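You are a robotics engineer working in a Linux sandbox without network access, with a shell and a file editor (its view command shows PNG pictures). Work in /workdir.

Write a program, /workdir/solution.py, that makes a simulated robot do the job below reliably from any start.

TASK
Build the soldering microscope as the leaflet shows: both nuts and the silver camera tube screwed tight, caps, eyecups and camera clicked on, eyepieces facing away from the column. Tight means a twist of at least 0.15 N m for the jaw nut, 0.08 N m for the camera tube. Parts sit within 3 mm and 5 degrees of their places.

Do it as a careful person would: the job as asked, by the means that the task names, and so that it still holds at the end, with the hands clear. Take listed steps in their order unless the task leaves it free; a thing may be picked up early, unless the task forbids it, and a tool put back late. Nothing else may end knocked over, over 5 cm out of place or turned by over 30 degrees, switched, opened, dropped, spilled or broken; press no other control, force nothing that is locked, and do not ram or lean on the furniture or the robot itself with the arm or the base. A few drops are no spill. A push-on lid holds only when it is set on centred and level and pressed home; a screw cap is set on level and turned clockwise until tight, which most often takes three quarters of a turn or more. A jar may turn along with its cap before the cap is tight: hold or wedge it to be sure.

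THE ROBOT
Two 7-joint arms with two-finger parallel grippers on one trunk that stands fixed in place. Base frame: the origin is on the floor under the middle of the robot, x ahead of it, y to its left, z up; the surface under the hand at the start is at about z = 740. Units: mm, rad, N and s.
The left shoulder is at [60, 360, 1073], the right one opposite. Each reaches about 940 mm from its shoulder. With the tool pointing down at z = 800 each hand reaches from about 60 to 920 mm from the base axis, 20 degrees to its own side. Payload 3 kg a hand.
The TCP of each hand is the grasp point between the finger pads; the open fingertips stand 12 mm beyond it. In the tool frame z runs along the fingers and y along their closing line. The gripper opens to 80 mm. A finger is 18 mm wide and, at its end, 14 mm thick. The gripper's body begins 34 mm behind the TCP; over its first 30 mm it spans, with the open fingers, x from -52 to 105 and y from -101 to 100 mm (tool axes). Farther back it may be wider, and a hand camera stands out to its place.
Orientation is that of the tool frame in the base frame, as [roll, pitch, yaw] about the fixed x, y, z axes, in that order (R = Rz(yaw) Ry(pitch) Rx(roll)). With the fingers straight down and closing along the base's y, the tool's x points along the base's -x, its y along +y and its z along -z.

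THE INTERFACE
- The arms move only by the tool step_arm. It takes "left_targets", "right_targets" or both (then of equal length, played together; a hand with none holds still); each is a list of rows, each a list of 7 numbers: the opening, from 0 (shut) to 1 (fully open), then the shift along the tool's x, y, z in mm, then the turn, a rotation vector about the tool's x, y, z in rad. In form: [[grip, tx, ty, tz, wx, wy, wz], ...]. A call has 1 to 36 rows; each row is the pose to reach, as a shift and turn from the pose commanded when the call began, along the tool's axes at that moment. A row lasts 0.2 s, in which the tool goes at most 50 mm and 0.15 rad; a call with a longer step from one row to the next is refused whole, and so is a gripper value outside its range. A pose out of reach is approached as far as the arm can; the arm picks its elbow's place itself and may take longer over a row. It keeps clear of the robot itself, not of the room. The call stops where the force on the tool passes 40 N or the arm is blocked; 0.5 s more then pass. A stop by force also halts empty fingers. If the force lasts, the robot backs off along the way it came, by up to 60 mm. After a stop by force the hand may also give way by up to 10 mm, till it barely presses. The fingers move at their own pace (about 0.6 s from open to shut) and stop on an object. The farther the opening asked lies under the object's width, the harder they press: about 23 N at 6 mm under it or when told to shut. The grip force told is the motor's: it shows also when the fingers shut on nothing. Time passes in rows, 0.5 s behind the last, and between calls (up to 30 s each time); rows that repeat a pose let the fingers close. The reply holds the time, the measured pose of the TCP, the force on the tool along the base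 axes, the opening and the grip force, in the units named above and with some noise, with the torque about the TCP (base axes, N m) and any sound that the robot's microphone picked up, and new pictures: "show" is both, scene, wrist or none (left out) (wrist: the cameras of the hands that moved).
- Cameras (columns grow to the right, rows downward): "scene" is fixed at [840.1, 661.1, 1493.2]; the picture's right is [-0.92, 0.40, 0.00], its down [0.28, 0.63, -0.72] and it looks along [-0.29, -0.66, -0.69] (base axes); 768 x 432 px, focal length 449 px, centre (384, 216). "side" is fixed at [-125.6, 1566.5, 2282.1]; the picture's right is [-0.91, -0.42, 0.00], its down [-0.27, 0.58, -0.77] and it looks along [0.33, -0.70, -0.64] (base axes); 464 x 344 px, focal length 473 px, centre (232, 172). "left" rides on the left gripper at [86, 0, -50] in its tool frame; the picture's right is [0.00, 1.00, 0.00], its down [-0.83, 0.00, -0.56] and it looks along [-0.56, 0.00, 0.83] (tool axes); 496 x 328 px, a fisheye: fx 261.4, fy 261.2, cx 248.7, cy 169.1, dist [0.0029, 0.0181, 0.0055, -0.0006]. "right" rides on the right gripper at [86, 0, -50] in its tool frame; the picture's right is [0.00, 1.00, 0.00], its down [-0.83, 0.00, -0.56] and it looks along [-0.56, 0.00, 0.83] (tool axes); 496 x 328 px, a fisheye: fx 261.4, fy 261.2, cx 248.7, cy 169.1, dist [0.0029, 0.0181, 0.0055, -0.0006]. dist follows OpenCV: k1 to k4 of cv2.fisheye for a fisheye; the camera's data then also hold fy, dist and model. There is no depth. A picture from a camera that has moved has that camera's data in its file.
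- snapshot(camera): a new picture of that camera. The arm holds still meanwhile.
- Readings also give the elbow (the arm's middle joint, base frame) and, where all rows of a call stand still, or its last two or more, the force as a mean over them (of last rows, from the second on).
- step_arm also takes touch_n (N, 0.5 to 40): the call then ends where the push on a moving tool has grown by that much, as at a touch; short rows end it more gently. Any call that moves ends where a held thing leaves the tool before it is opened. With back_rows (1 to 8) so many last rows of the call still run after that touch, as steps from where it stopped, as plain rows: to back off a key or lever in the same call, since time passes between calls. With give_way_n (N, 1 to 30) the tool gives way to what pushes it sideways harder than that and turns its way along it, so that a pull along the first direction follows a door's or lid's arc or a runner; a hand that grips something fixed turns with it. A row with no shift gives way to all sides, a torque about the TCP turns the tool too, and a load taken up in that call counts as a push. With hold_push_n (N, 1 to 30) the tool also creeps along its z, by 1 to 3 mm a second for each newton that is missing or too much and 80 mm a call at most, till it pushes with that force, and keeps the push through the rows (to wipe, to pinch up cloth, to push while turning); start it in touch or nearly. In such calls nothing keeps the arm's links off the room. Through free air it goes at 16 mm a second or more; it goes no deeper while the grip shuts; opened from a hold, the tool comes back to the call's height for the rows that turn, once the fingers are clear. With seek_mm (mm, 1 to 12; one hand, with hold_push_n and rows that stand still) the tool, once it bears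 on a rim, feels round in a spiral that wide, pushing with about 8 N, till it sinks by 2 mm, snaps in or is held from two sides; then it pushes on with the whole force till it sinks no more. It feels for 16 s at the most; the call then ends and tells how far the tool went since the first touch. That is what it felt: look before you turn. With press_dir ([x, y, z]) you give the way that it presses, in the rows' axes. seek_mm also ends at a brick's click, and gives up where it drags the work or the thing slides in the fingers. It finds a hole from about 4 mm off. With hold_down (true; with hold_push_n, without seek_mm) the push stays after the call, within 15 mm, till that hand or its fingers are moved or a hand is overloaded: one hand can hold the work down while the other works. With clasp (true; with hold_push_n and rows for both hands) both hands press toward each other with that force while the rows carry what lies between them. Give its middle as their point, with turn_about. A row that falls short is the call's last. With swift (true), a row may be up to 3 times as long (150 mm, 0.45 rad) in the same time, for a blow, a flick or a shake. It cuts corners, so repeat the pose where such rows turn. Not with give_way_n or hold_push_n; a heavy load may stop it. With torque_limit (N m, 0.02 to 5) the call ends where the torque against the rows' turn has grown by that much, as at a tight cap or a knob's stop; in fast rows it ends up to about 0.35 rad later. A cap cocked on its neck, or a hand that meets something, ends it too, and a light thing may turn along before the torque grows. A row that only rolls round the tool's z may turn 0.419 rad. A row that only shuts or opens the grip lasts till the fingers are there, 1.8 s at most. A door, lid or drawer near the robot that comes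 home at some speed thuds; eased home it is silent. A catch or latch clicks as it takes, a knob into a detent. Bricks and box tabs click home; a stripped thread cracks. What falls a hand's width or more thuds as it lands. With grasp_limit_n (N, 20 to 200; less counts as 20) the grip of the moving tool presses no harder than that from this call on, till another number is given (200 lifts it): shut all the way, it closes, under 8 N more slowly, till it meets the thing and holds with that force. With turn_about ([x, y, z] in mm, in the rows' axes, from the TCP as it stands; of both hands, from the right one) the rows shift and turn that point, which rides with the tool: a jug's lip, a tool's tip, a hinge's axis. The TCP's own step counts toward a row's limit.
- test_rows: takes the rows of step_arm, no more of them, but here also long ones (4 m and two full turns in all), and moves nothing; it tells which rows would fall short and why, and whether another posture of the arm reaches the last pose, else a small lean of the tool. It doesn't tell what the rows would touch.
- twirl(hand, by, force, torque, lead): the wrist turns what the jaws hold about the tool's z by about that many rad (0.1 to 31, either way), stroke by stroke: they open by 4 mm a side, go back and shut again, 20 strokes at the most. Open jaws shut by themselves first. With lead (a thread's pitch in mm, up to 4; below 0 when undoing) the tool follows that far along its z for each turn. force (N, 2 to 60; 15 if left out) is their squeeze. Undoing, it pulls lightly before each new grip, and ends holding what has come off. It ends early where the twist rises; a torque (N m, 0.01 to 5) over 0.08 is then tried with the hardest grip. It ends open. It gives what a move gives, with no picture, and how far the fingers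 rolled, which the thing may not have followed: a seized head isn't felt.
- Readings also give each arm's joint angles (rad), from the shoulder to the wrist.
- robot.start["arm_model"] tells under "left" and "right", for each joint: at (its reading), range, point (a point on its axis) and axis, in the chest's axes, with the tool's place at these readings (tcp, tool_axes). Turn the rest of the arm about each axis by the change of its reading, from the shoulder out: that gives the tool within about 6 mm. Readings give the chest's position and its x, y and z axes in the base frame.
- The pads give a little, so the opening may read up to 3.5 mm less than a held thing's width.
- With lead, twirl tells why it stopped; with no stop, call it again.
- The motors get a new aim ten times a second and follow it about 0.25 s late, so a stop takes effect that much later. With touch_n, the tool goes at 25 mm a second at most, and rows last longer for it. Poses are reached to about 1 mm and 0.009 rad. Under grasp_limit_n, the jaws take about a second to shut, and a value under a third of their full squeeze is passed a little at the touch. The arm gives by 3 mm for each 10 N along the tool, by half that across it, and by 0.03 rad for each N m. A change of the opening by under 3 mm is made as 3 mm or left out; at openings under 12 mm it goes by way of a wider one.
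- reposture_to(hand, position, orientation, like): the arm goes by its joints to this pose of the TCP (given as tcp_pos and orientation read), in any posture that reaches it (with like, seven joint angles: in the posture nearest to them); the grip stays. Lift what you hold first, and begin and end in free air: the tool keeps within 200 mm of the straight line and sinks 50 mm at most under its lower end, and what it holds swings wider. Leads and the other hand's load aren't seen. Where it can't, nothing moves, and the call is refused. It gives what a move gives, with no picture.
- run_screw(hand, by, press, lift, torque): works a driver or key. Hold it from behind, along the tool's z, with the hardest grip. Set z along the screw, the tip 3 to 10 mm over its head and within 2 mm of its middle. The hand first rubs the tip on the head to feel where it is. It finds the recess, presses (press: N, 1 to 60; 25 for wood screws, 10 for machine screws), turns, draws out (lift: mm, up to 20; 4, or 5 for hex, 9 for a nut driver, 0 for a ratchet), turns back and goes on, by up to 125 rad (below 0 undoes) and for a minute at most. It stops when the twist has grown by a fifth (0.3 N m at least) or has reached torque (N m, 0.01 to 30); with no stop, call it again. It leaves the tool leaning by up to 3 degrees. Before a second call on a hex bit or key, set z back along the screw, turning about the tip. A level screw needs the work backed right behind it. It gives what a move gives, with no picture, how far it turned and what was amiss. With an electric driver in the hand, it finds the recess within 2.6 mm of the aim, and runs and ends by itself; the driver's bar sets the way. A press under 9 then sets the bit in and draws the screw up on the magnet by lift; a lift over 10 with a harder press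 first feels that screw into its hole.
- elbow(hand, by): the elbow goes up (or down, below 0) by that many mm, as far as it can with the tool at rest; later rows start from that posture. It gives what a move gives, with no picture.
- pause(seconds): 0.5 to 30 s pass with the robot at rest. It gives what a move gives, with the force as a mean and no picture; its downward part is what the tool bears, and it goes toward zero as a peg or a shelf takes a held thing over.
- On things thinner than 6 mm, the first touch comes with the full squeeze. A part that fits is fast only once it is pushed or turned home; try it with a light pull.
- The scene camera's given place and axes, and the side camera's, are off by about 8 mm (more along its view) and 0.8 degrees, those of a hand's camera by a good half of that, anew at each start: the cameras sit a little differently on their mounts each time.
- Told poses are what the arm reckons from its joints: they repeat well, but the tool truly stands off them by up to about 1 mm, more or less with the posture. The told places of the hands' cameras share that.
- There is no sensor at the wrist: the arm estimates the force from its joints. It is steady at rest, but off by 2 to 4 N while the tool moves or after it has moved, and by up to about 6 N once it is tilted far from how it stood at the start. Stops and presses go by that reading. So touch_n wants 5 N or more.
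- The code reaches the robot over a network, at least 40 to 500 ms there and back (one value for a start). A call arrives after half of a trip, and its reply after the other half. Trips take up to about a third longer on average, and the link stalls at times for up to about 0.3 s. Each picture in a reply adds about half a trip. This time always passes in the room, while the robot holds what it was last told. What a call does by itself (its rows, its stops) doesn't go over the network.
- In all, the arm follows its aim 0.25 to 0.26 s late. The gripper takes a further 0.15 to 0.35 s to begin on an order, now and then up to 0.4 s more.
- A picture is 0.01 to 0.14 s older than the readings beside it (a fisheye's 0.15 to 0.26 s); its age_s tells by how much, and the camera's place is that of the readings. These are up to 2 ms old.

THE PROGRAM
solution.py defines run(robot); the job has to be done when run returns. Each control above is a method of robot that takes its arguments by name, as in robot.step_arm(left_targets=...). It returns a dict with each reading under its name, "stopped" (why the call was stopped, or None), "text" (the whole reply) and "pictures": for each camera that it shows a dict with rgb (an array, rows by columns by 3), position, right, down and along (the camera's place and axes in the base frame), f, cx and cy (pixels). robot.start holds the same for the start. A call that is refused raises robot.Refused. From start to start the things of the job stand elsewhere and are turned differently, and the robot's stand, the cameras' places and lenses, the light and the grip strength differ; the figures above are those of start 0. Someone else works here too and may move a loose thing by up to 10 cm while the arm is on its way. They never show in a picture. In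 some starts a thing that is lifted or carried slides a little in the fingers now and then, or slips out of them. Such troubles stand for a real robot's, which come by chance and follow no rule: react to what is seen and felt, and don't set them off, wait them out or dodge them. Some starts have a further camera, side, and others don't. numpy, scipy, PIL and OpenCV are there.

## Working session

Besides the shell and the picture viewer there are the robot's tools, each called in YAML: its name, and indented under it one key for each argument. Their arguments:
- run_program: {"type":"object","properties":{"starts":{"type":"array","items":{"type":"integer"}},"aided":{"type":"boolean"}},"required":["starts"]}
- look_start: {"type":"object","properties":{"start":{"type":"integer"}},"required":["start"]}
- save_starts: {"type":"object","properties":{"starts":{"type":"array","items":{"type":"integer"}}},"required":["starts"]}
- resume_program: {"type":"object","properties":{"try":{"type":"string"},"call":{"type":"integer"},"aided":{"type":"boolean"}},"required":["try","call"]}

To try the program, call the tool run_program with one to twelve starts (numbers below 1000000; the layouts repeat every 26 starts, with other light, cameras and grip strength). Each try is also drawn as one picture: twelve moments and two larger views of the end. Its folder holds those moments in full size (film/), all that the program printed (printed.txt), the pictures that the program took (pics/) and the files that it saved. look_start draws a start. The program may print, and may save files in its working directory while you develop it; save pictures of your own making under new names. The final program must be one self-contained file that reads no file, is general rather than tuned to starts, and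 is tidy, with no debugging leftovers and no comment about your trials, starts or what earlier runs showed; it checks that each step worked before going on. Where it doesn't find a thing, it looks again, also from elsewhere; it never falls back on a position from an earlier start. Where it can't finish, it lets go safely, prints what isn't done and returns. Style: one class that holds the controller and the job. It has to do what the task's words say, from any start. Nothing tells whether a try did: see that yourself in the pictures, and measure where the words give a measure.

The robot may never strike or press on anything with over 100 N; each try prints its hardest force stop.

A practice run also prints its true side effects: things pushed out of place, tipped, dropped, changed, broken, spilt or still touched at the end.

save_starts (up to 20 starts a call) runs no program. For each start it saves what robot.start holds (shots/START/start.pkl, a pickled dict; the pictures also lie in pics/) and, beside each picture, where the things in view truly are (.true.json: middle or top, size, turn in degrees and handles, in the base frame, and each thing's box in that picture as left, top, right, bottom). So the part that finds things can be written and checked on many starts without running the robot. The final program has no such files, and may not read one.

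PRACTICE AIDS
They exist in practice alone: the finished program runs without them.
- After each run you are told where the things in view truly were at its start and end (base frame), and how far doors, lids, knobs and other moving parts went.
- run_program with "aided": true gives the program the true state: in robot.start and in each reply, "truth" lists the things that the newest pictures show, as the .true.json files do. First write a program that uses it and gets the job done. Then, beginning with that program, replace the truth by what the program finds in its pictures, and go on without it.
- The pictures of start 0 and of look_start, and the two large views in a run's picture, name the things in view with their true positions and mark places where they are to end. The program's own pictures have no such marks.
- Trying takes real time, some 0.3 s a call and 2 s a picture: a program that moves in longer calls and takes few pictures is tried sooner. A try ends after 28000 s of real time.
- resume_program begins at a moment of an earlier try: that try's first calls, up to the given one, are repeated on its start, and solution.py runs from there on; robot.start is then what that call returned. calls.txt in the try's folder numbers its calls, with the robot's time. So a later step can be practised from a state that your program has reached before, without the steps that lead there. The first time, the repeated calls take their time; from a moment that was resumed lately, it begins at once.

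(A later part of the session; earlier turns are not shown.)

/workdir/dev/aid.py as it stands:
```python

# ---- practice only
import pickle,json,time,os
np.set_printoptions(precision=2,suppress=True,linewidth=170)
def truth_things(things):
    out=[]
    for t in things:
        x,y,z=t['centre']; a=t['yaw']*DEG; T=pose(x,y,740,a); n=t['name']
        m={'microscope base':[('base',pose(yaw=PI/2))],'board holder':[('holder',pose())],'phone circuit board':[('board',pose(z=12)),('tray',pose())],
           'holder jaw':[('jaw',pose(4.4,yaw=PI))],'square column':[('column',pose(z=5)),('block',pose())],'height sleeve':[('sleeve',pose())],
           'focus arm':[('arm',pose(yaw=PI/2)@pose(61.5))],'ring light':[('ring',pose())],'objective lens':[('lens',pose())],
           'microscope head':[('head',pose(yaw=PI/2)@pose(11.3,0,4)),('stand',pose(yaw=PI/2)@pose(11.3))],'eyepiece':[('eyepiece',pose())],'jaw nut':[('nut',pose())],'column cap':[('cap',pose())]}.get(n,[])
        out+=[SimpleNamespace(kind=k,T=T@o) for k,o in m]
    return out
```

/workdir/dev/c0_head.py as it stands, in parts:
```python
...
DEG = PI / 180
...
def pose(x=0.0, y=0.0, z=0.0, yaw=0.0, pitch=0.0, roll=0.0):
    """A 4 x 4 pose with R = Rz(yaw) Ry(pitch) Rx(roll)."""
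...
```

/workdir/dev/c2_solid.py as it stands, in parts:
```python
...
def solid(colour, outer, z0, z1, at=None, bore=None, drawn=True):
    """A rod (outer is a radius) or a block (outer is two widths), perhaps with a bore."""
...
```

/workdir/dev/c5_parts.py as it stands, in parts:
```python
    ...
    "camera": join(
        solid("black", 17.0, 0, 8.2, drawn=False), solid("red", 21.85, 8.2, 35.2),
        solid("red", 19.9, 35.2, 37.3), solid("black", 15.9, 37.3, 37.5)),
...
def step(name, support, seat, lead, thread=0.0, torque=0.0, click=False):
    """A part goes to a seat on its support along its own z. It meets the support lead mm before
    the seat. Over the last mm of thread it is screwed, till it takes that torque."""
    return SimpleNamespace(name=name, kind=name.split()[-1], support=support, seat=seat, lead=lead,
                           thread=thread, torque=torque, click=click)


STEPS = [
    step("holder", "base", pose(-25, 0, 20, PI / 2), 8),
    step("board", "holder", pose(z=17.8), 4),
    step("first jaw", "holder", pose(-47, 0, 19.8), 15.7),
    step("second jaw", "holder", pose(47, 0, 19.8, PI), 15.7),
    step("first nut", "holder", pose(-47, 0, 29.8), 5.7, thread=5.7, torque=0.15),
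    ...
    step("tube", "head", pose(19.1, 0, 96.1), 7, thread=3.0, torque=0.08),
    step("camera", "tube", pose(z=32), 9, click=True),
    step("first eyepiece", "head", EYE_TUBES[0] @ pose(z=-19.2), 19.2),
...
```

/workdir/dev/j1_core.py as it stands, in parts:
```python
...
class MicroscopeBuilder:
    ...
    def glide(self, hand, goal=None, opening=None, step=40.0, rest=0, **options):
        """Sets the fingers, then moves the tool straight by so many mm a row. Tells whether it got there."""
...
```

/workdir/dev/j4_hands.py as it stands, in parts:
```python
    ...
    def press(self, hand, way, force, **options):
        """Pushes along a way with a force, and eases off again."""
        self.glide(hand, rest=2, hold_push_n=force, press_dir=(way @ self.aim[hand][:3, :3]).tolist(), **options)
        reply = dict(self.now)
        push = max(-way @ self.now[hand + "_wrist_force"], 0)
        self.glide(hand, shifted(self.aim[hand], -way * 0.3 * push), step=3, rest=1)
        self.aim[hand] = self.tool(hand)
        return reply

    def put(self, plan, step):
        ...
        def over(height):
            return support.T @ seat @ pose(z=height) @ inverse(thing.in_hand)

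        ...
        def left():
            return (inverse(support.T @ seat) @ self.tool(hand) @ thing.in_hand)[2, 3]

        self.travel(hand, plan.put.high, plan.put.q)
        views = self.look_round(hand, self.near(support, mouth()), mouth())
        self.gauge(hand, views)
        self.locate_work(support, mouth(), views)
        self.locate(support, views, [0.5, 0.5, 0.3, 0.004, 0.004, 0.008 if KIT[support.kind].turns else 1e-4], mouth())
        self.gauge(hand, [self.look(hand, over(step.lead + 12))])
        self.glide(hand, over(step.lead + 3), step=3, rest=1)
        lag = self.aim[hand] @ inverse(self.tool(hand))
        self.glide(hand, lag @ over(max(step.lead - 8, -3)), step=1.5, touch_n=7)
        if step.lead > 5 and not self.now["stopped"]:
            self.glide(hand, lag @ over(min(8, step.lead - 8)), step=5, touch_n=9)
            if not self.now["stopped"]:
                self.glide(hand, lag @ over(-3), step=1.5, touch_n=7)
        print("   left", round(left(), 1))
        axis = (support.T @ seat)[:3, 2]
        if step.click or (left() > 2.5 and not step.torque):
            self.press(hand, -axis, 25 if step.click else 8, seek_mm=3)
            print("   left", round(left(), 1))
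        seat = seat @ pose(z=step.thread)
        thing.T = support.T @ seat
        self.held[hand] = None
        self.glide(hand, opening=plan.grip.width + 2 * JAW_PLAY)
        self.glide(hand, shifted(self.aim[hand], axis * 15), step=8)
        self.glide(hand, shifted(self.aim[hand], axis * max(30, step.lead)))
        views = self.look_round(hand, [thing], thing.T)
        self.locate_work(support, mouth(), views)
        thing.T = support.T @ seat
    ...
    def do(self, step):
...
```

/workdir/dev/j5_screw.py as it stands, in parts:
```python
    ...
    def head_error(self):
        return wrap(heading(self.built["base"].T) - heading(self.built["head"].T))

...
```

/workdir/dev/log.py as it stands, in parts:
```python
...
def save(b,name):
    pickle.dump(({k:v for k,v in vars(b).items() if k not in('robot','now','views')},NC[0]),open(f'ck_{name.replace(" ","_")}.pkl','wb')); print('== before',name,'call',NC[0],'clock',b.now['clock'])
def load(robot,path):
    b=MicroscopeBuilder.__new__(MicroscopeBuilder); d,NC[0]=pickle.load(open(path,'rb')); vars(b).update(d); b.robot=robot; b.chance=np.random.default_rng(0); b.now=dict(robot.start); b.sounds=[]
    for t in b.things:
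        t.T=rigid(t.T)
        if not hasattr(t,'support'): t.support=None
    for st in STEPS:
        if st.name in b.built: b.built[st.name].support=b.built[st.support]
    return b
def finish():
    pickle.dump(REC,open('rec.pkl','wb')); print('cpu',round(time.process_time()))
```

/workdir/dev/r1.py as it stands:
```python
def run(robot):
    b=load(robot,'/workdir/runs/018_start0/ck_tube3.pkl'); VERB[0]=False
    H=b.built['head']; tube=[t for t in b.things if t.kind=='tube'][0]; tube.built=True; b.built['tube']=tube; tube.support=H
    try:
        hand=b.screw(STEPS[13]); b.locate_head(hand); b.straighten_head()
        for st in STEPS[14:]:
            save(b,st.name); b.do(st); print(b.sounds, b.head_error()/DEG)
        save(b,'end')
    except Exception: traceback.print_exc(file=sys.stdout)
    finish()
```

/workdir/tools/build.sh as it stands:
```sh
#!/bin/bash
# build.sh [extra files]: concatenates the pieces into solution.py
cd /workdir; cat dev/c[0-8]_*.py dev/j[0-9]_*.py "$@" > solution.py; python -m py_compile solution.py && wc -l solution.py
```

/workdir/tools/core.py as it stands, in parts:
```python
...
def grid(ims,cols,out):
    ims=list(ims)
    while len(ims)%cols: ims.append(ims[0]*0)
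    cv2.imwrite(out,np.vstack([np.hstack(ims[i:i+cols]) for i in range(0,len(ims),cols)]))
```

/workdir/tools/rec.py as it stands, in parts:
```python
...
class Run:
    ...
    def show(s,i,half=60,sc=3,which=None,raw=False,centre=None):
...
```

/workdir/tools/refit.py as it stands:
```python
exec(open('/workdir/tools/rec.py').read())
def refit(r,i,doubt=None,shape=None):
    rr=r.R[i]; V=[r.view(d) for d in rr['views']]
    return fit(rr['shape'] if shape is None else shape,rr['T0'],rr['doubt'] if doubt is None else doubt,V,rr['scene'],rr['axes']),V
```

```bash
cd /workdir; grep -nE "hold_push|heard|touch_n" runs/021_start0/trace.txt | tail -22 | cut -c1-330; grep -A3 -B6 "hold_push" runs/021_start0/trace.txt | grep -E "gauge|#" | cut -c1-150 | head -24
```

```text
112:  #483 step_ r ['touch_n'] p=[ 527.5   18.5 1003.4] F=[-1.4 -0.7 -0.5] Tz=0.06 w=39.0 t=1162.5 
142:  #499 step_ r ['touch_n'] p=[ 468.9 -522.4  767.3] F=[0.1 0.2 1.4] Tz=-0.1 w=54.0 t=1194.0 
161:  #510 step_ r ['touch_n'] p=[ 569.6  -27.2 1052.4] F=[ 0.3 -0.4  1.4] Tz=-0.02 w=43.2 t=1216.6 stopped in row 8 (right hand): touch
162:  #511 step_ r ['hold_push_n', 'press_dir', 'seek_mm'] p=[ 567.8  -25.3 1051.7] F=[ 4.8 -1.3  5.7] Tz=-0.05 w=43.2 t=1234.1 the right tool went since the first touch: [-2.0, 1.6, -0.4]
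180:  #525 step_ l ['touch_n'] p=[ 406.2 -262.7  773.8] F=[ 1.5  0.2 -0.7] Tz=0.02 w=39.9 t=1262.2 
199:  #536 step_ l ['touch_n'] p=[ 492.2  -61.2 1029.8] F=[ 1.   0.8 -2. ] Tz=0.11 w=28.8 t=1282.6 
200:  #537 step_ l ['touch_n'] p=[ 493.6  -61.3 1026.7] F=[ 1.   0.9 -1.1] Tz=0.2 w=28.8 t=1283.7 
201:  #538 step_ l ['touch_n'] p=[ 498.3  -61.5 1020.9] F=[-2.8 -1.4  2.4] Tz=0.03 w=28.8 t=1286.1 
218:  #551 step_ l ['touch_n'] p=[780.8  29.3 773.9] F=[ 1.4 -2.5 -0.4] Tz=-0.07 w=38.7 t=1313.1 
239:  #564 step_ l ['touch_n'] p=[ 486.4   -1.7 1029. ] F=[ 1.2 -1.  -1.2] Tz=0.02 w=29.1 t=1337.7 
240:  #565 step_ l ['touch_n'] p=[ 488.4   -1.5 1026.4] F=[ 1.1 -0.6 -0.2] Tz=0.19 w=29.1 t=1338.8 
241:  #566 step_ l ['touch_n'] p=[ 493.2   -1.2 1020.7] F=[1.  0.3 0. ] Tz=0.06 w=29.1 t=1341.6 stopped in row 8 (left hand): touch
257:  #578 step_ r ['touch_n'] p=[ 543.6 -206.9  755.6] F=[ 0.8 -0.8  1.1] Tz=-0.02 w=46.2 t=1373.2 
277:  #590 step_ r ['touch_n'] p=[ 484.2  -63.7 1038.5] F=[-4.3 -1.9  3.1] Tz=0.15 w=34.5 t=1399.2 
278:  #591 step_ r ['touch_n'] p=[ 484.2  -63.7 1038.5] F=[-4.1 -1.7  3.2] Tz=0.15 w=34.5 t=1400.2 
279:  #592 step_ r ['touch_n'] p=[ 484.6  -64.2 1038. ] F=[-5.7 -1.8  5.8] Tz=0.09 w=34.5 t=1401.5 
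280:  #593 step_ r ['hold_push_n', 'press_dir', 'seek_mm'] p=[ 483.7  -63.4 1036.9] F=[-2.3 -3.5  9.1] Tz=0.14 w=34.2 t=1418.5 the right tool went since the first touch: [-0.7, 0.8, -1.2]
298:  #607 step_ r ['touch_n'] p=[ 474.2 -187.3  757.5] F=[ 0.7 -1.   0.9] Tz=0.07 w=46.2 t=1448.6 
320:  #621 step_ r ['touch_n'] p=[ 477.3   -5.2 1042.7] F=[-4.3 -1.3  4.6] Tz=0.03 w=34.2 t=1473.3 
321:  #622 step_ r ['touch_n'] p=[ 477.4   -5.  1042.7] F=[-4.3 -1.4  4.3] Tz=0.03 w=34.2 t=1474.4 
322:  #623 step_ r ['touch_n'] p=[ 477.8   -4.8 1042.7] F=[-6.2 -1.3  5.5] Tz=0.02 w=34.2 t=1475.5 
323:  #624 step_ r ['hold_push_n', 'press_dir', 'seek_mm'] p=[ 477.4   -5.6 1041.8] F=[-2.6  0.7  6. ] Tz=0.03 w=34.2 t=1492.6 the right tool went since the first touch: [-0.3, -0.7, -0.9]
  #508 step_ r ['show'] p=[ 569.4  -26.9 1069. ] F=[ 1.3 -0.4 -2.4] Tz=-0.04 w=43.2 t=1211.7 
  [47] gauge camera sup 0.45 seen 231 move [ 0.05  0.03 -0.08 -0.06 -0.03 -0.  ] err [0.17 0.24 0.17]
  [48] gauge camera sup 0.45 seen 230 move [ 0.21  0.03 -0.29 -0.05 -0.05 -0.  ] err [0.32 0.24 0.31]
  #509 step_ r [] p=[ 569.9  -26.9 1060.2] F=[ 1.9 -0.7 -0.6] Tz=0.04 w=43.2 t=1213.8 
  #510 step_ r ['touch_n'] p=[ 569.6  -27.2 1052.4] F=[ 0.3 -0.4  1.4] Tz=-0.02 w=43.2 t=1216.6 stopped in row 8 (right hand): touch
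  #511 step_ r ['hold_push_n', 'press_dir', 'seek_mm'] p=[ 567.8  -25.3 1051.7] F=[ 4.8 -1.3  5.7] Tz=-0.05 w=43.2 t=1234.1 the right tool went since 
  #512 step_ r [] p=[ 567.5  -24.9 1051.9] F=[ 5.1 -1.2  3.7] Tz=-0.1 w=43.2 t=1235.5 
  #513 step_ r [] p=[ 568.1  -25.2 1052.3] F=[ 2.2  0.  -2.1] Tz=-0.07 w=54.0 t=1237.9 
  #514 step_ r [] p=[ 565.6  -25.1 1063.7] F=[ 0.9 -0.1 -1.7] Tz=-0.08 w=54.0 t=1239.2 
  [83] gauge cup sup 0.26 seen 156 move [-0.04 -0.35 -0.09  0.29 -0.07 -0.  ] err [0.18 0.25 0.17]
  [84] gauge cup sup 0.26 seen 154 move [-0.06 -0.33 -0.52  0.33  0.39 -0.  ] err [0.52 0.25 0.41]
  #589 step_ r [] p=[ 478.9  -64.7 1045.2] F=[-1.7 -0.7  1. ] Tz=0.13 w=34.2 t=1396.8 
  #590 step_ r ['touch_n'] p=[ 484.2  -63.7 1038.5] F=[-4.3 -1.9  3.1] Tz=0.15 w=34.5 t=1399.2 
  #591 step_ r ['touch_n'] p=[ 484.2  -63.7 1038.5] F=[-4.1 -1.7  3.2] Tz=0.15 w=34.5 t=1400.2 
  #592 step_ r ['touch_n'] p=[ 484.6  -64.2 1038. ] F=[-5.7 -1.8  5.8] Tz=0.09 w=34.5 t=1401.5 
  #593 step_ r ['hold_push_n', 'press_dir', 'seek_mm'] p=[ 483.7  -63.4 1036.9] F=[-2.3 -3.5  9.1] Tz=0.14 w=34.2 t=1418.5 the right tool went since t
  #594 step_ r [] p=[ 483.   -63.8 1037. ] F=[-0.8 -1.9  3.8] Tz=0.01 w=34.2 t=1419.7 
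  #595 step_ r [] p=[ 483.   -63.8 1036.9] F=[-0.6 -0.8 -1.4] Tz=0.04 w=46.2 t=1421.6 
  #596 step_ r [] p=[ 474.4  -64.4 1046.8] F=[-1.1 -0.3 -1.3] Tz=0.02 w=46.2 t=1422.8 
  [95] gauge cup sup 0.16 seen 157 move [ 0.04  0.03  0.07 -0.05  0.41 -0.01] err [0.18 0.25 0.18]
  [96] gauge cup sup 0.39 seen 145 move [-1.91  0.16  3.77 -0.01 -1.25 -0.  ] err [0.5  0.25 0.44]
  #620 step_ r [] p=[ 471.8   -6.5 1049.9] F=[-0.4 -0.2 -0.5] Tz=0.06 w=34.2 t=1470.9 
  #621 step_ r ['touch_n'] p=[ 477.3   -5.2 1042.7] F=[-4.3 -1.3  4.6] Tz=0.03 w=34.2 t=1473.3 
  #622 step_ r ['touch_n'] p=[ 477.4   -5.  1042.7] F=[-4.3 -1.4  4.3] Tz=0.03 w=34.2 t=1474.4 
```

```bash
cd /workdir; cat > /tmp/a.py <<'E'
exec(open('/workdir/tools/refit.py').read())
r=Run('021')
L=[(i,x['who'],x['kind'],round(x['support'],2)) for i,x in enumerate(r.R) if x['who']!='locate_head']
print(L)
last=lambda k:[i for i,w,kk,s in L if w=='locate' and kk==k][-1]
ims=r.show(last('camera'),half=80,sc=2.7)+r.show(last('cup'),half=80,sc=2.7)
grid(ims,3,'/tmp/o.png')
E
python /tmp/a.py | tr -d "'" | cut -c1-3000
```

```text
[(0, locate_work, head+tube, np.float64(0.28)), (1, <genexpr>, head+tube, np.float64(0.06)), (2, <genexpr>, head+tube, np.float64(0.23)), (3, <genexpr>, head+tube, np.float64(0.35)), (4, <genexpr>, head+tube, np.float64(0.35)), (5, <genexpr>, head+tube, np.float64(0.11)), (6, <genexpr>, head+tube, np.float64(0.05)), (7, <genexpr>, head+tube, np.float64(0.05)), (8, <genexpr>, head+tube, np.float64(0.06)), (9, <genexpr>, head+tube, np.float64(0.07)), (10, <genexpr>, head+tube, np.float64(0.07)), (11, <genexpr>, head+tube, np.float64(0.06)), (12, <genexpr>, head+tube, np.float64(0.06)), (13, locate_work, head, np.float64(0.37)), (14, <genexpr>, head+tube, np.float64(0.1)), (15, <genexpr>, head+tube, np.float64(0.1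)), (16, <genexpr>, head+tube, np.float64(0.12)), (17, <genexpr>, head+tube, np.float64(0.1)), (18, <genexpr>, head+tube, np.float64(0.09)), (19, <genexpr>, head+tube, np.float64(0.08)), (20, <genexpr>, head+tube, np.float64(0.16)), (21, <genexpr>, head+tube, np.float64(0.36)), (22, <genexpr>, head+tube, np.float64(0.36)), (23, <genexpr>, head+tube, np.float64(0.36)), (24, <genexpr>, head+tube, np.float64(0.11)), (25, <genexpr>, head+tube, np.float64(0.09)), (26, locate_work, head, np.float64(0.32)), (27, <genexpr>, head+tube, np.float64(0.09)), (28, <genexpr>, head+tube, np.float64(0.08)), (29, <genexpr>, head+tube, np.float64(0.08)), (30, <genexpr>, head+tube, np.float64(0.08)), (31, <genexpr>, head+tube, np.float64(0.06)), (32, <genexpr>, head+tube, np.float64(0.06)), (33, <genexpr>, head+tube, np.float64(0.06)), (34, <genexpr>, head+tube, np.float64(0.3)), (35, <genexpr>, head+tube, np.float64(0.3)), (36, <genexpr>, head+tube, np.float64(0.29)), (37, <genexpr>, head+tube, np.float64(0.09)), (38, <genexpr>, head+tube, np.float64(0.07)), (39, locate, camera, np.float64(0.64)), (40, locate, camera, np.float64(0.58)), (41, gauge, camera, np.float64(0.47)), (42, gauge, camera, np.float64(0.48)), (43, gauge, camera, np.float64(0.45)), (44, gauge, camera, np.float64(0.45)), (45, locate_work, head+tube, np.float64(0.39)), (46, locate, tube, np.float64(0.39)), (47, gauge, camera, np.float64(0.45)), (48, gauge, camera, np.float64(0.45)), (49, locate_work, head+tube, np.float64(0.33)), (50, locate, camera, np.float64(0.67)), (51, locate, eyepiece, np.float64(0.74)), (52, locate, eyepiece, np.float64(0.73)), (53, gauge, eyepiece, np.float64(0.44)), (54, gauge, eyepiece, np.float64(0.44)), (55, gauge, eyepiece, np.float64(0.51)), (56, gauge, eyepiece, np.float64(0.51)), (57, locate_work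, head, np.float64(0.42)), (58, locate, head, np.float64(0.42)), (59, gauge, eyepiece, np.float64(0.54)), (60, gauge, eyepiece, np.float64(0.53)), (61, locate_work, head, np.float64(0.42)), (62, locate, eyepiece, np.float64(0.76)), (63, locate, eyepiece, np.float64(0.69)), (64, locate, eyepiece, np.float64(0.64)), (65, gauge, eyepiece, np.float64(0.5)), (66, gauge, eyepiece, np.float64(0.53)), (67, gauge, eyepiece, np.float64(0.4)), (68, gauge, eyepiece, np.float64(0.
```

View /tmp/o.png

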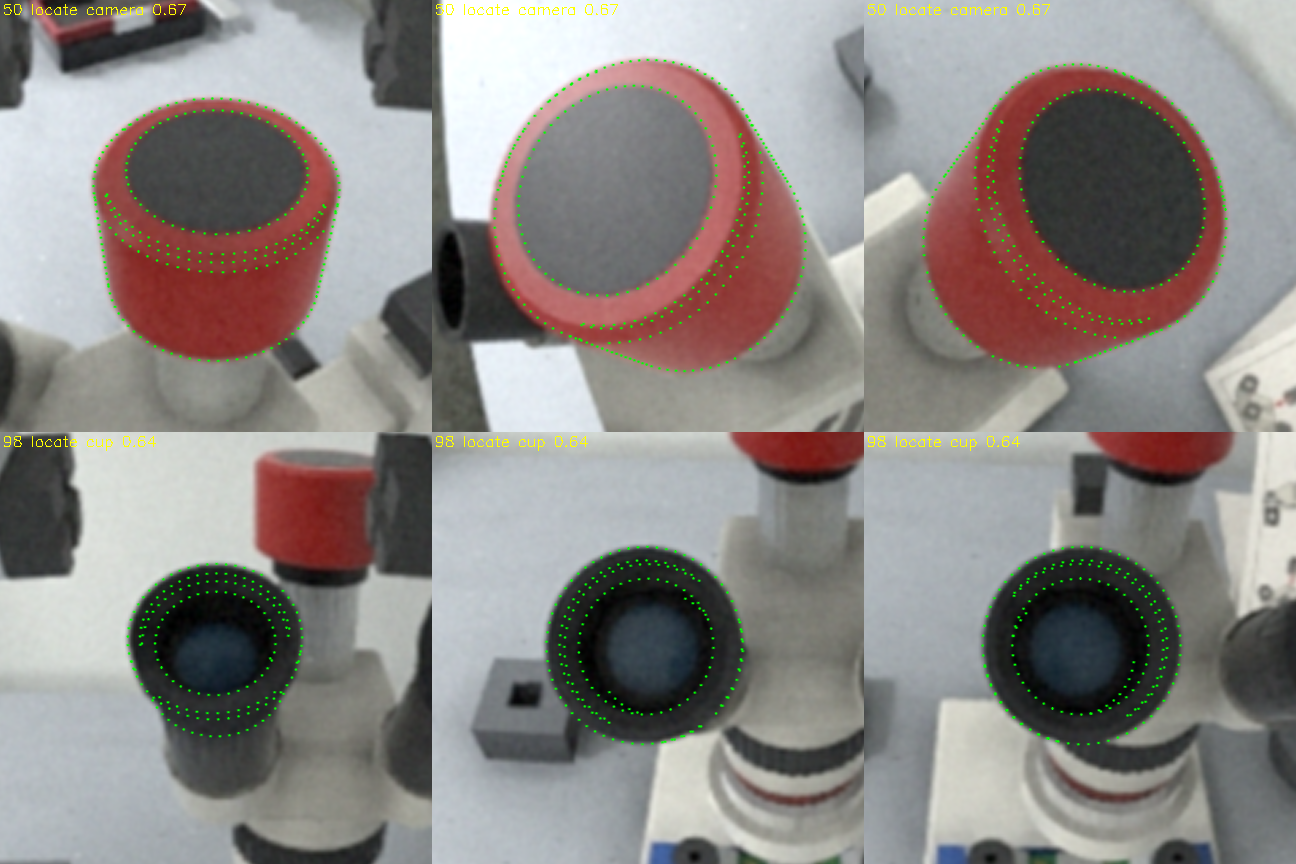

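```bash
cd /workdir; python - <<'E'
p='/workdir/dev/j4_hands.py'; s=open(p).read()
old=s[s.index("        if step.click or (left()"):s.index("        seat = seat @ pose(z=step.thread)")]
new='''        if left() > step.thread + 2.5 + 1.5 * step.click:
            self.press(hand, -axis, 8, seek_mm=3)
            print("   left", round(left(), 1))
        for force in (10, 15, 20, 25, 30) if step.click else ():
            if self.sounds:
                break
            r = self.press(hand, -axis, force)
            print("   press", force, r[hand + "_wrist_force"], round(left(), 1), self.sounds)
'''
s=s.replace(old,new)
s=s.replace("        self.glide(hand, over(step.lead + 3), step=3, rest=1)\n","        self.glide(hand, over(step.lead + 3), step=3, rest=1)\n        self.sounds = []\n")
s=s.replace("self.glide(hand, rest=2, hold_push_n=force","self.glide(hand, rest=4, hold_push_n=force")
open(p,'w').write(s)
p='/workdir/dev/c5_parts.py'; s=open(p).read()
s=s.replace('pose(z=32), 9, click','pose(z=34.1), 7, click').replace('solid("black", 17.0, 0, 8.2, drawn=False)','solid("black", 14.2, 0, 8.2, drawn=False)')
open(p,'w').write(s)
s='''def run(robot):
    b=load(robot,'/workdir/runs/021_start0/ck_camera.pkl'); VERB[0]=False
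    try:
        for st in STEPS[14:]:
            save(b,st.name); b.do(st); print(b.sounds, b.head_error()/DEG)
        save(b,'end')
    except Exception: traceback.print_exc(file=sys.stdout)
    finish()
'''
open('/workdir/dev/r1.py','w').write(s)
E
tools/build.sh dev/aid.py dev/log.py dev/r1.py
```

```text
1715 solution.py
```

resume_program:
  try: "021_start0"
  call: 494

```text
start 0: the program ran to its end; ended at 1491 s after 154 calls; force stops 0; side effects: none; picture: runs/022_start0/film.png
truly, at the start (base frame, mm): microscope base middle [581.0, -29.0, 775.0], turned -87.0 degrees; board holder middle [540.0, 263.0, 758.0], turned 55.0 degrees; phone circuit board middle [411.0, 151.0, 754.0], turned -99.0 degrees; holder jaw middle [541.0, 398.0, 745.0], turned 149.0 degrees; holder jaw middle [562.0, 145.0, 745.0], turned -2.0 degrees; square column middle [672.0, 153.0, 845.0], turned -84.0 degrees; height sleeve middle [376.0, -44.0, 775.0], turned -113.0 degrees; focus arm middle [817.0, 225.0, 769.0], turned 118.0 degrees; ring light middle [663.0, -347.0, 758.0], turned -34.0 degrees; objective lens middle [523.0, -427.0, 754.0], turned -87.0 degrees; microscope head middle [659.0, -211.0, 806.0], turned -75.0 degrees; eyepiece middle [780.0, 29.0, 763.0], turned -21.0 degrees; eyepiece middle [407.0, -263.0, 763.0], turned -179.0 degrees; jaw nut middle [565.0, -313.0, 747.0], turned 55.0 degrees; jaw nut middle [456.0, -268.0, 747.0], turned -110.0 degrees; column cap middle [493.0, 129.0, 748.0], turned 97.0 degrees
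truly, at the end (base frame, mm): microscope base middle [581.0, -29.0, 775.0], turned -87.0 degrees; board holder middle [556.0, -30.0, 778.0], turned -87.0 degrees; phone circuit board middle [556.0, -31.0, 780.0], turned -87.0 degrees; holder jaw middle [558.0, -73.0, 785.0], turned -88.0 degrees; holder jaw middle [554.0, 13.0, 785.0], turned 94.0 degrees; square column middle [665.0, -25.0, 860.0], turned -87.0 degrees; height sleeve middle [666.0, -25.0, 845.0], turned -168.0 degrees; focus arm middle [602.0, -27.0, 908.0], turned -87.0 degrees; ring light middle [556.0, -30.0, 886.0], turned 132.0 degrees; objective lens middle [556.0, -29.0, 901.0], turned -18.0 degrees; microscope head middle [545.0, -29.0, 956.0], turned -87.0 degrees; eyepiece middle [502.0, 0.0, 1012.0], turned -91.0 degrees; eyepiece middle [506.0, -62.0, 1012.0], turned 166.0 degrees; jaw nut middle [553.0, 17.0, 801.0], turned -173.0 degrees; jaw nut middle [558.0, -77.0, 798.0], turned -19.0 degrees; column cap middle [664.0, -24.0, 956.0], turned -177.0 degrees
== before camera call 494 clock 1179.7
camera right 0 [ 0.  0. 27.] 0.3 0.0
   left 1.6
   press 10 [-0.1, -0.2, 9.0] 1.6 []
   press 15 [-0.6, -0.8, 13.6] 1.4 []
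   press 20 [-1.9, -0.2, 18.5] 0.2 ['heard: snap']
   off [ 0.15  0.27  1.02 -0.13 -0.06  0.  ]
['heard: snap'] 0.5767271093656364
== before first eyepiece call 525 clock 1236.7
first eyepiece left 0 [ 0.  0. 34.] 0.1 0.1
   left -0.1
   off [ 0.03 -0.5   0.63  0.05 -0.21  0.  ]
[] 0.18569564047350084
== before second eyepiece call 551 clock 1288.8
second eyepiece left 30 [ 0.  0. 34.] 1.0 0.3
   left 1.0
   off [ 0.16 -0.2   1.14  0.03 -0.03  0.  ]
[] -0.024694880064502767
== before first cup call 579 clock 1342.6
first cup right 0 [ 0.  0. 15.] 0.4 0.1
   left 6.4
   left 1.3
   press 10 [-7.6, -1.9, 6.2] 0.5 []
   press 15 [-12.2, -3.7, 10.6] 0.2 []
   press 20 [-13.1, -5.2, 12.3] -0.4 []
   press 25 [-16.7, -6.7, 18.4] -0.8 []
   press 30 [-19.5, -9.2, 22.5] -1.1 []
   off [-3.19 -2.69 -0.27  0.39 -1.31  0.  ]
[] 0.2706899916090241
== before second cup call 615 clock 1421.6
second cup right 0 [ 0.  0. 15.] 0.5 0.1
   left 0.9
   press 10 [-6.4, -0.5, 7.8] 1.0 []
   press 15 [-9.1, -0.7, 11.4] 0.3 []
   press 20 [-12.9, -1.1, 13.4] -1.0 ['heard: snap']
   off [ 2.25 -1.13 -0.91  0.24  0.29  0.  ]
['heard: snap'] -2.247485866579009
== before end call 648 clock 1490.5
cpu 32
```

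```bash
cd /workdir; grep -E "^  \[|hold_push|touch_n" runs/022_start0/trace.txt | tail -52 | cut -c1-200; cat > /tmp/a.py <<'E'
exec(open('/workdir/tools/refit.py').read())
r=Run('022')
L=[(i,x['who'],x['kind'],round(x['support'],2)) for i,x in enumerate(r.R)]
c=[i for i,w,kk,s in L if w=='locate' and kk=='cup']; e=[i for i,w,kk,s in L if w=='locate' and kk=='eyepiece']
ims=r.show(e[-2],half=60,sc=3.5,centre=[0,0,0] if 0 else None)+r.show(c[2],half=60,sc=3.5)
grid(ims,3,'/tmp/o.png')
E
python /tmp/a.py
```

```text
  [26] gauge eyepiece sup 0.54 seen 154 move [ 0.04 -0.06 -0.05 -0.01  0.04 -0.  ] err [0.18 0.24 0.17]
  [27] gauge eyepiece sup 0.54 seen 152 move [ 0.33 -0.05 -0.31 -0.02 -0.12 -0.01] err [0.39 0.24 0.34]
  [28] gauge eyepiece sup 0.54 seen 476 move [ 0.03 -0.03 -0.07  0.06 -0.1   0.03] err [0.16 0.21 0.16]
  [29] gauge eyepiece sup 0.53 seen 472 move [ 0.17 -0.03 -0.24  0.06 -0.17  0.03] err [0.28 0.21 0.26]
  [30] locate_work head sup 0.38 seen 514 move [-0.26 -0.33 -0.28 -0.28  0.03  0.25] err [0.36 0.31 0.42]
  [31] locate head sup 0.38 seen 512 move [-0.01  0.   -0.06 -0.06  0.04  0.01] err [0.25 0.25 0.27]
  [32] gauge eyepiece sup 0.49 seen 154 move [ 0.02 -0.01 -0.03  0.01  0.03  0.  ] err [0.18 0.24 0.17]
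  [33] gauge eyepiece sup 0.49 seen 155 move [ 0.15 -0.01 -0.16  0.01 -0.01  0.  ] err [0.39 0.24 0.34]
  #570 step_ l ['touch_n'] p=[ 487.7   -0.3 1028.8] F=[ 0.1 -0.4 -0.7] Tz=0.08 w=29.1 t=1328.5 
  #571 step_ l ['touch_n'] p=[ 489.4    0.3 1026.4] F=[ 0.9 -0.8 -0.6] Tz=0.04 w=29.1 t=1329.5 
  #572 step_ l ['touch_n'] p=[ 493.8    0.3 1020.3] F=[0.1 0.2 0.2] Tz=-0.03 w=29.1 t=1332.0 stopped in row 8 (left hand): touch
  [34] locate_work head sup 0.34 seen 479 move [ 0.   -0.14 -0.4  -0.37 -0.28 -0.01] err [0.38 0.3  0.4 ]
  [35] locate eyepiece sup 0.74 seen 242 move [ 0.16 -0.2   1.14  0.03 -0.03  0.  ] err [0.41 0.41 0.39]
  [36] locate cup sup 0.51 seen 104 move [-0.36  0.3   0.39  0.   -0.    0.  ] err [0.45 0.37 0.47]
  [37] locate cup sup 0.47 seen 254 move [-0.25 -0.07  0.24  0.   -0.    0.  ] err [0.33 0.29 0.32]
  #584 step_ r ['touch_n'] p=[ 542.8 -206.5  755.3] F=[ 1.3 -0.4 -0.6] Tz=0.1 w=46.2 t=1362.9 
  [38] gauge cup sup 0.26 seen 119 move [-0.03  0.01  0.   -0.    0.36  0.  ] err [0.19 0.28 0.18]
  [39] gauge cup sup 0.26 seen 113 move [-0.76  0.12  0.46 -0.    0.4  -0.  ] err [0.65 0.29 0.51]
  [40] gauge cup sup 0.26 seen 323 move [-0.04 -0.17  0.01 -0.05  0.45  0.  ] err [0.18 0.23 0.17]
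  [41] gauge cup sup 0.26 seen 304 move [-0.92 -0.05  0.58 -0.03  0.42  0.  ] err [0.46 0.23 0.37]
  [42] locate_work head+eyepiece sup 0.35 seen 739 move [-0.42 -0.58  0.16  0.56  0.16 -0.29] err [0.29 0.3  0.31]
  [43] locate eyepiece sup 0.61 seen 225 move [ 0.02 -0.01 -0.05 -0.05 -0.02 -0.  ] err [0.24 0.23 0.23]
  [44] gauge cup sup 0.21 seen 142 move [-0.06 -0.44 -0.12  0.18 -0.57  0.  ] err [0.18 0.25 0.18]
  [45] gauge cup sup 0.21 seen 145 move [ 0.16 -0.46 -0.61  0.28 -1.59  0.01] err [0.54 0.25 0.43]
  #596 step_ r ['touch_n'] p=[ 480.3  -63.  1042.1] F=[-0.7 -1.  -1.2] Tz=0.04 w=34.2 t=1388.0 stopped in row 6 (right hand): touch
  #597 step_ r ['hold_push_n', 'press_dir', 'seek_mm'] p=[ 483.5  -63.3 1037.3] F=[-3.  -1.7  1.8] Tz=0.09 w=34.2 t=1391.2 the right tool went since the first touch: [2.5, 0.0, -3.7] | stopped in row 
  #599 step_ r ['hold_push_n', 'press_dir'] p=[ 484.3  -63.5 1036.9] F=[-7.6 -1.9  6.2] Tz=0.01 w=34.2 t=1394.4 
  #601 step_ r ['hold_push_n', 'press_dir'] p=[ 485.1  -63.1 1036.9] F=[-12.2  -3.7  10.6] Tz=0.05 w=34.2 t=1397.5 
  #603 step_ r ['hold_push_n', 'press_dir'] p=[ 485.2  -62.9 1036.5] F=[-13.1  -5.2  12.3] Tz=0.21 w=34.2 t=1400.8 
  #605 step_ r ['hold_push_n', 'press_dir'] p=[ 485.7  -62.9 1036.3] F=[-16.7  -6.7  18.4] Tz=0.25 w=34.2 t=1404.0 
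  #607 step_ r ['hold_push_n', 'press_dir'] p=[ 486.5  -62.5 1036.6] F=[-19.5  -9.2  22.5] Tz=0.16 w=34.2 t=1407.7 
  [46] locate_work head+eyepiece sup 0.22 seen 649 move [ 2.11 -0.11 -0.43  0.38  0.02  3.55] err [0.33 0.31 0.36]
  [47] locate cup sup 0.50 seen 339 move [-3.19 -2.69 -0.27  0.39 -1.31  0.  ] err [0.27 0.27 0.28]
  [48] locate cup sup 0.55 seen 102 move [-0.31  0.49  0.25 -0.   -0.    0.  ] err [0.44 0.37 0.47]
  [49] locate cup sup 0.50 seen 251 move [-0.15  0.04  0.29  0.   -0.    0.  ] err [0.33 0.29 0.32]
  #621 step_ r ['touch_n'] p=[ 474.2 -187.2  755.7] F=[ 0.5 -0.9  1.1] Tz=-0.08 w=46.2 t=1440.2 
  [50] gauge cup sup 0.26 seen 115 move [-0.03  0.1  -0.03  0.04  0.24 -0.  ] err [0.19 0.3  0.18]
  [51] gauge cup sup 0.26 seen 112 move [-0.26 -0.    0.    0.03  0.29 -0.  ] err [0.66 0.3  0.52]
  [52] gauge cup sup 0.27 seen 337 move [-0.05 -0.36 -0.    0.01  0.36  0.  ] err [0.18 0.23 0.17]
  [53] gauge cup sup 0.27 seen 320 move [-0.78 -0.26  0.47 -0.06  0.37  0.  ] err [0.42 0.23 0.35]
  [54] locate_work head+eyepiece sup 0.38 seen 537 move [ 1.5  -0.05  0.02 -0.06 -0.58  2.5 ] err [0.3  0.34 0.31]
  [55] locate eyepiece sup 0.70 seen 257 move [ 0.   -0.01 -0.02  0.05 -0.01  0.  ] err [0.24 0.23 0.22]
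  [56] gauge cup sup 0.45 seen 151 move [-0.02  0.39  0.04 -0.02 -0.47 -0.  ] err [0.18 0.25 0.17]
  [57] gauge cup sup 0.46 seen 154 move [-0.25  0.39  0.25 -0.02 -0.64 -0.  ] err [0.43 0.25 0.36]
  #633 step_ r ['touch_n'] p=[ 479.4   -4.3 1038.7] F=[-3.9 -1.   4.8] Tz=0.12 w=34.5 t=1466.8 
  #634 step_ r ['touch_n'] p=[ 479.4   -4.3 1038.6] F=[-3.8 -0.9  4.7] Tz=0.12 w=34.5 t=1467.9 
  #635 step_ r ['touch_n'] p=[ 479.8   -3.4 1038.7] F=[-4.9 -1.   6.2] Tz=0.07 w=34.5 t=1469.1 
  #636 step_ r ['hold_push_n', 'press_dir'] p=[ 480.1   -3.2 1038.6] F=[-6.4 -0.5  7.8] Tz=0.06 w=34.5 t=1470.9 
  #638 step_ r ['hold_push_n', 'press_dir'] p=[ 480.9   -2.  1038.3] F=[-9.1 -0.7 11.4] Tz=0.15 w=34.5 t=1474.4 
  #640 step_ r ['hold_push_n', 'press_dir'] p=[ 481.5   -0.9 1037.3] F=[-12.9  -1.1  13.4] Tz=0.03 w=34.5 t=1477.8 heard: snap
  [58] locate_work head+eyepiece sup 0.23 seen 434 move [ 1.01 -0.44 -0.45 -0.09  0.5   0.64] err [0.32 0.34 0.34]
  [59] locate cup sup 0.49 seen 345 move [ 2.25 -1.13 -0.91  0.24  0.29  0.  ] err [0.28 0.27 0.29]
```

View /tmp/o.png

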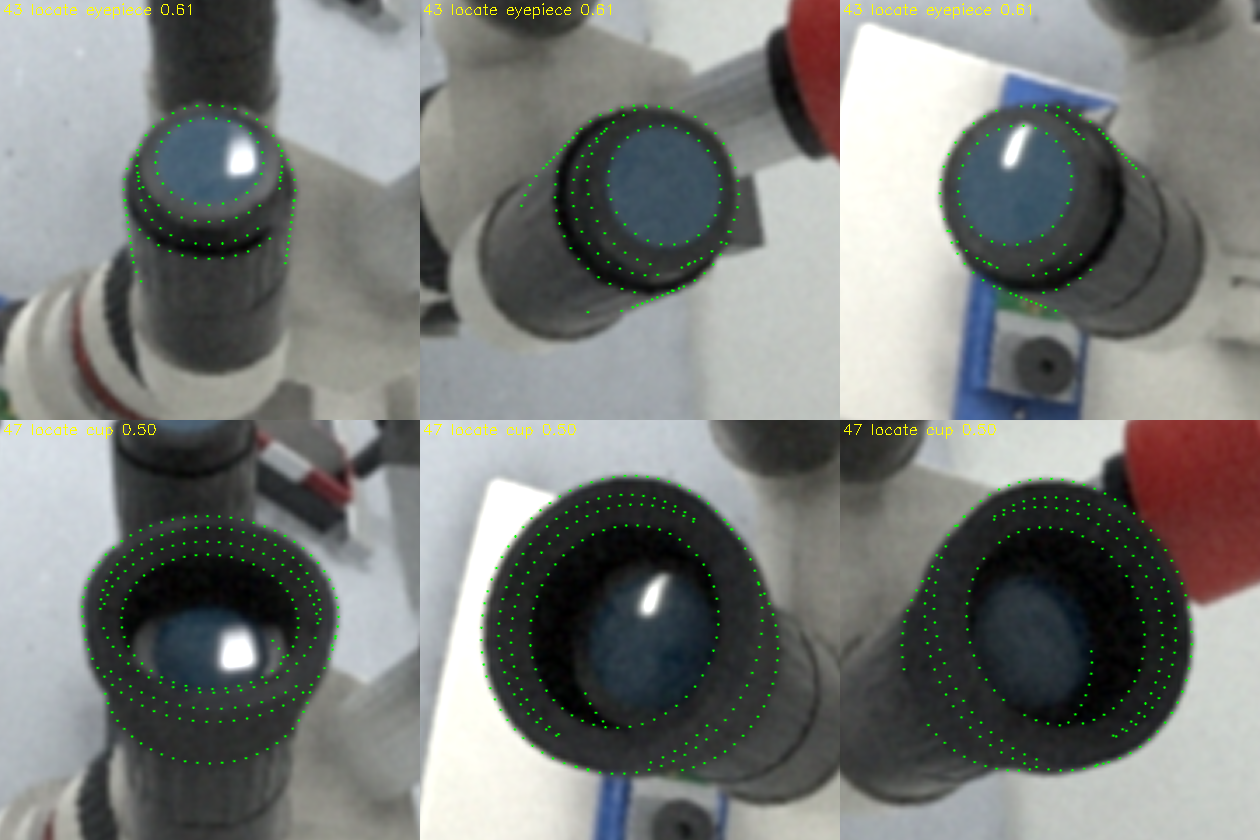

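```bash
cd /workdir; grep -E "#597" runs/022_start0/trace.txt | cut -c150-500; cat > /tmp/a.py <<'E'
exec(open('/workdir/tools/refit.py').read())
r=Run('022')
ims=r.show(37,half=45,sc=3.5,which=[1],raw=True)+r.show(39,half=45,sc=3.5,raw=True)+r.show(45,half=45,sc=3.5,raw=True)+r.show(57,half=45,sc=3.5,raw=True)
ims=[(255*(im/255.)**0.6).astype(np.uint8) for im in ims]
grid(ims,4,'/tmp/o.png')
E
python /tmp/a.py
```

```text
the first touch: [2.5, 0.0, -3.7] | stopped in row 5 (right hand): it sank and bears again, or is held from two sides; the commanded pose is now the measured one
```

View /tmp/o.png

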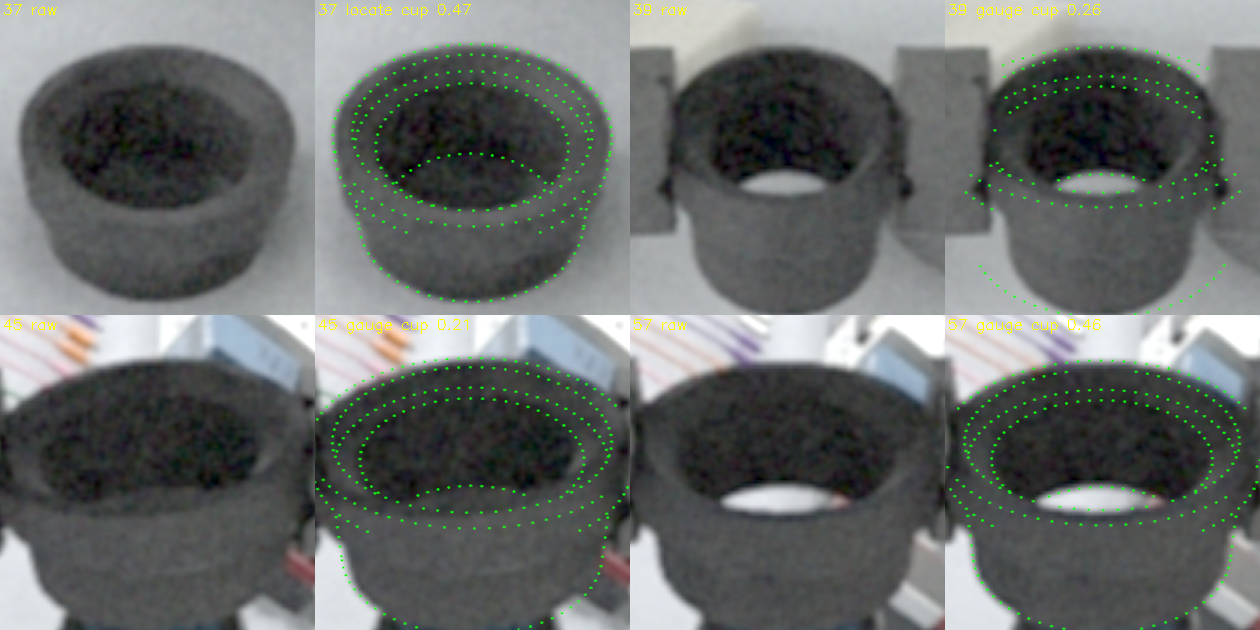

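```bash
cd /workdir; grep -E "#(58[3-9]|59[0-6]|62[1-9]|63[0-3]) " runs/022_start0/trace.txt | cut -c1-130; cat > /tmp/a.py <<'E'
exec(open('/workdir/tools/refit.py').read())
r=Run('022')
ims=r.show(39,half=70,sc=2.2,raw=True)[:1]+r.show(41,half=70,sc=2.2,raw=True)[::2]+r.show(45,half=70,sc=2.2,raw=True)[:1]+r.show(51,half=70,sc=2.2,raw=True)[:1]+r.show(53,half=70,sc=2.2,raw=True)[::2]+r.show(57,half=70,sc=2.2,raw=True)[:1]
ims=[(255*(im/255.)**0.6).astype(np.uint8) for im in ims]
grid(ims,5,'/tmp/o.png')
E
python /tmp/a.py
```

```text
  #583 step_ r ['show'] p=[ 543.7 -206.7  780.4] F=[ 0.4 -0.8  0.2] Tz=-0.07 w=46.2 t=1360.9 
  #584 step_ r ['touch_n'] p=[ 542.8 -206.5  755.3] F=[ 1.3 -0.4 -0.6] Tz=0.1 w=46.2 t=1362.9 
  #585 step_ r [] p=[ 542.9 -206.6  755.7] F=[ 0.4 -0.8  0.1] Tz=0.13 w=25.5 t=1364.9 
  #586 step_ r [] p=[ 543.1 -206.7  765.1] F=[ 2.7 -0.4 -4.2] Tz=-0.07 w=25.2 t=1366.4 
  #587 step_ r ['show'] p=[ 542.7 -207.1  825.9] F=[ 0.9  0.1 -2.7] Tz=-0.11 w=25.2 t=1368.1 
  #588 repos r [] p=[ 639.1 -353.1 1094.5] F=[-0.8 -0.7 -0.7] Tz=-0.05 w=25.2 t=1371.1 
  #589 repos r [] p=[ 450.5  -62.9 1082.9] F=[ 0.3 -2.1 -0.5] Tz=0.08 w=25.2 t=1373.3 
  #590 step_ r ['show'] p=[ 450.9  -63.  1082.8] F=[ 0.5 -2.3 -0.3] Tz=0.09 w=25.5 t=1374.8 
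  #591 step_ r ['show'] p=[ 403.    -6.  1048.7] F=[ 0.1 -1.3 -1.1] Tz=0.06 w=25.5 t=1377.1 
  #592 step_ r ['show'] p=[ 492.3   -0.8 1114.3] F=[-1.3 -0.2 -1.4] Tz=-0.13 w=25.2 t=1379.1 
  #593 step_ r [] p=[ 450.9  -63.  1082.6] F=[0.  1.4 0. ] Tz=-0.11 w=25.2 t=1380.7 
  #594 step_ r ['show'] p=[ 472.8  -63.5 1052.2] F=[-0.2 -0.6 -2.2] Tz=0.05 w=34.2 t=1383.8 
  #595 step_ r [] p=[ 478.   -63.3 1044.6] F=[-0.6 -1.3 -0.6] Tz=0.05 w=34.2 t=1385.9 
  #596 step_ r ['touch_n'] p=[ 480.3  -63.  1042.1] F=[-0.7 -1.  -1.2] Tz=0.04 w=34.2 t=1388.0 stopped in row 6 (right hand): touc
  #621 step_ r ['touch_n'] p=[ 474.2 -187.2  755.7] F=[ 0.5 -0.9  1.1] Tz=-0.08 w=46.2 t=1440.2 
  #622 step_ r [] p=[ 474.  -187.1  756.7] F=[ 0.  -1.2  3.7] Tz=-0.07 w=25.5 t=1441.9 
  #623 step_ r [] p=[ 473.8 -187.4  765.5] F=[ 0.   0.  -2.6] Tz=-0.15 w=25.5 t=1443.4 
  #624 step_ r ['show'] p=[ 473.9 -187.3  825.4] F=[ 0.  -0.1 -2.5] Tz=0.01 w=25.5 t=1445.1 
  #625 repos r [] p=[ 654.4 -331.6 1214.6] F=[-0.6 -1.5 -1.1] Tz=-0.03 w=25.5 t=1449.5 
  #626 repos r [] p=[ 447.8   -2.8 1083.7] F=[ 0.9 -2.7 -0.6] Tz=0.03 w=25.5 t=1452.4 
  #627 step_ r ['show'] p=[ 447.9   -3.5 1083.8] F=[ 0.8 -2.3 -0.5] Tz=0.06 w=25.5 t=1453.8 
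  #628 step_ r ['show'] p=[ 489.    58.8 1116.5] F=[-1.5 -1.6  0.5] Tz=0.14 w=25.5 t=1456.2 
  #629 step_ r ['show'] p=[ 400.7   54.7 1051.7] F=[ 0.1 -0.5  0.4] Tz=0.07 w=25.5 t=1458.2 
  #630 step_ r [] p=[ 447.2   -3.2 1083.7] F=[-0.6 -0.6 -2. ] Tz=0.0 w=25.5 t=1459.9 
  #631 step_ r ['show'] p=[ 468.4   -5.9 1052.9] F=[-0.7 -1.8 -1.8] Tz=0.12 w=33.9 t=1462.4 
  #632 step_ r [] p=[ 474.7   -6.  1045.9] F=[-1.4 -1.1  0.5] Tz=0.0 w=34.5 t=1464.4 
  #633 step_ r ['touch_n'] p=[ 479.4   -4.3 1038.7] F=[-3.9 -1.   4.8] Tz=0.12 w=34.5 t=1466.8 
```

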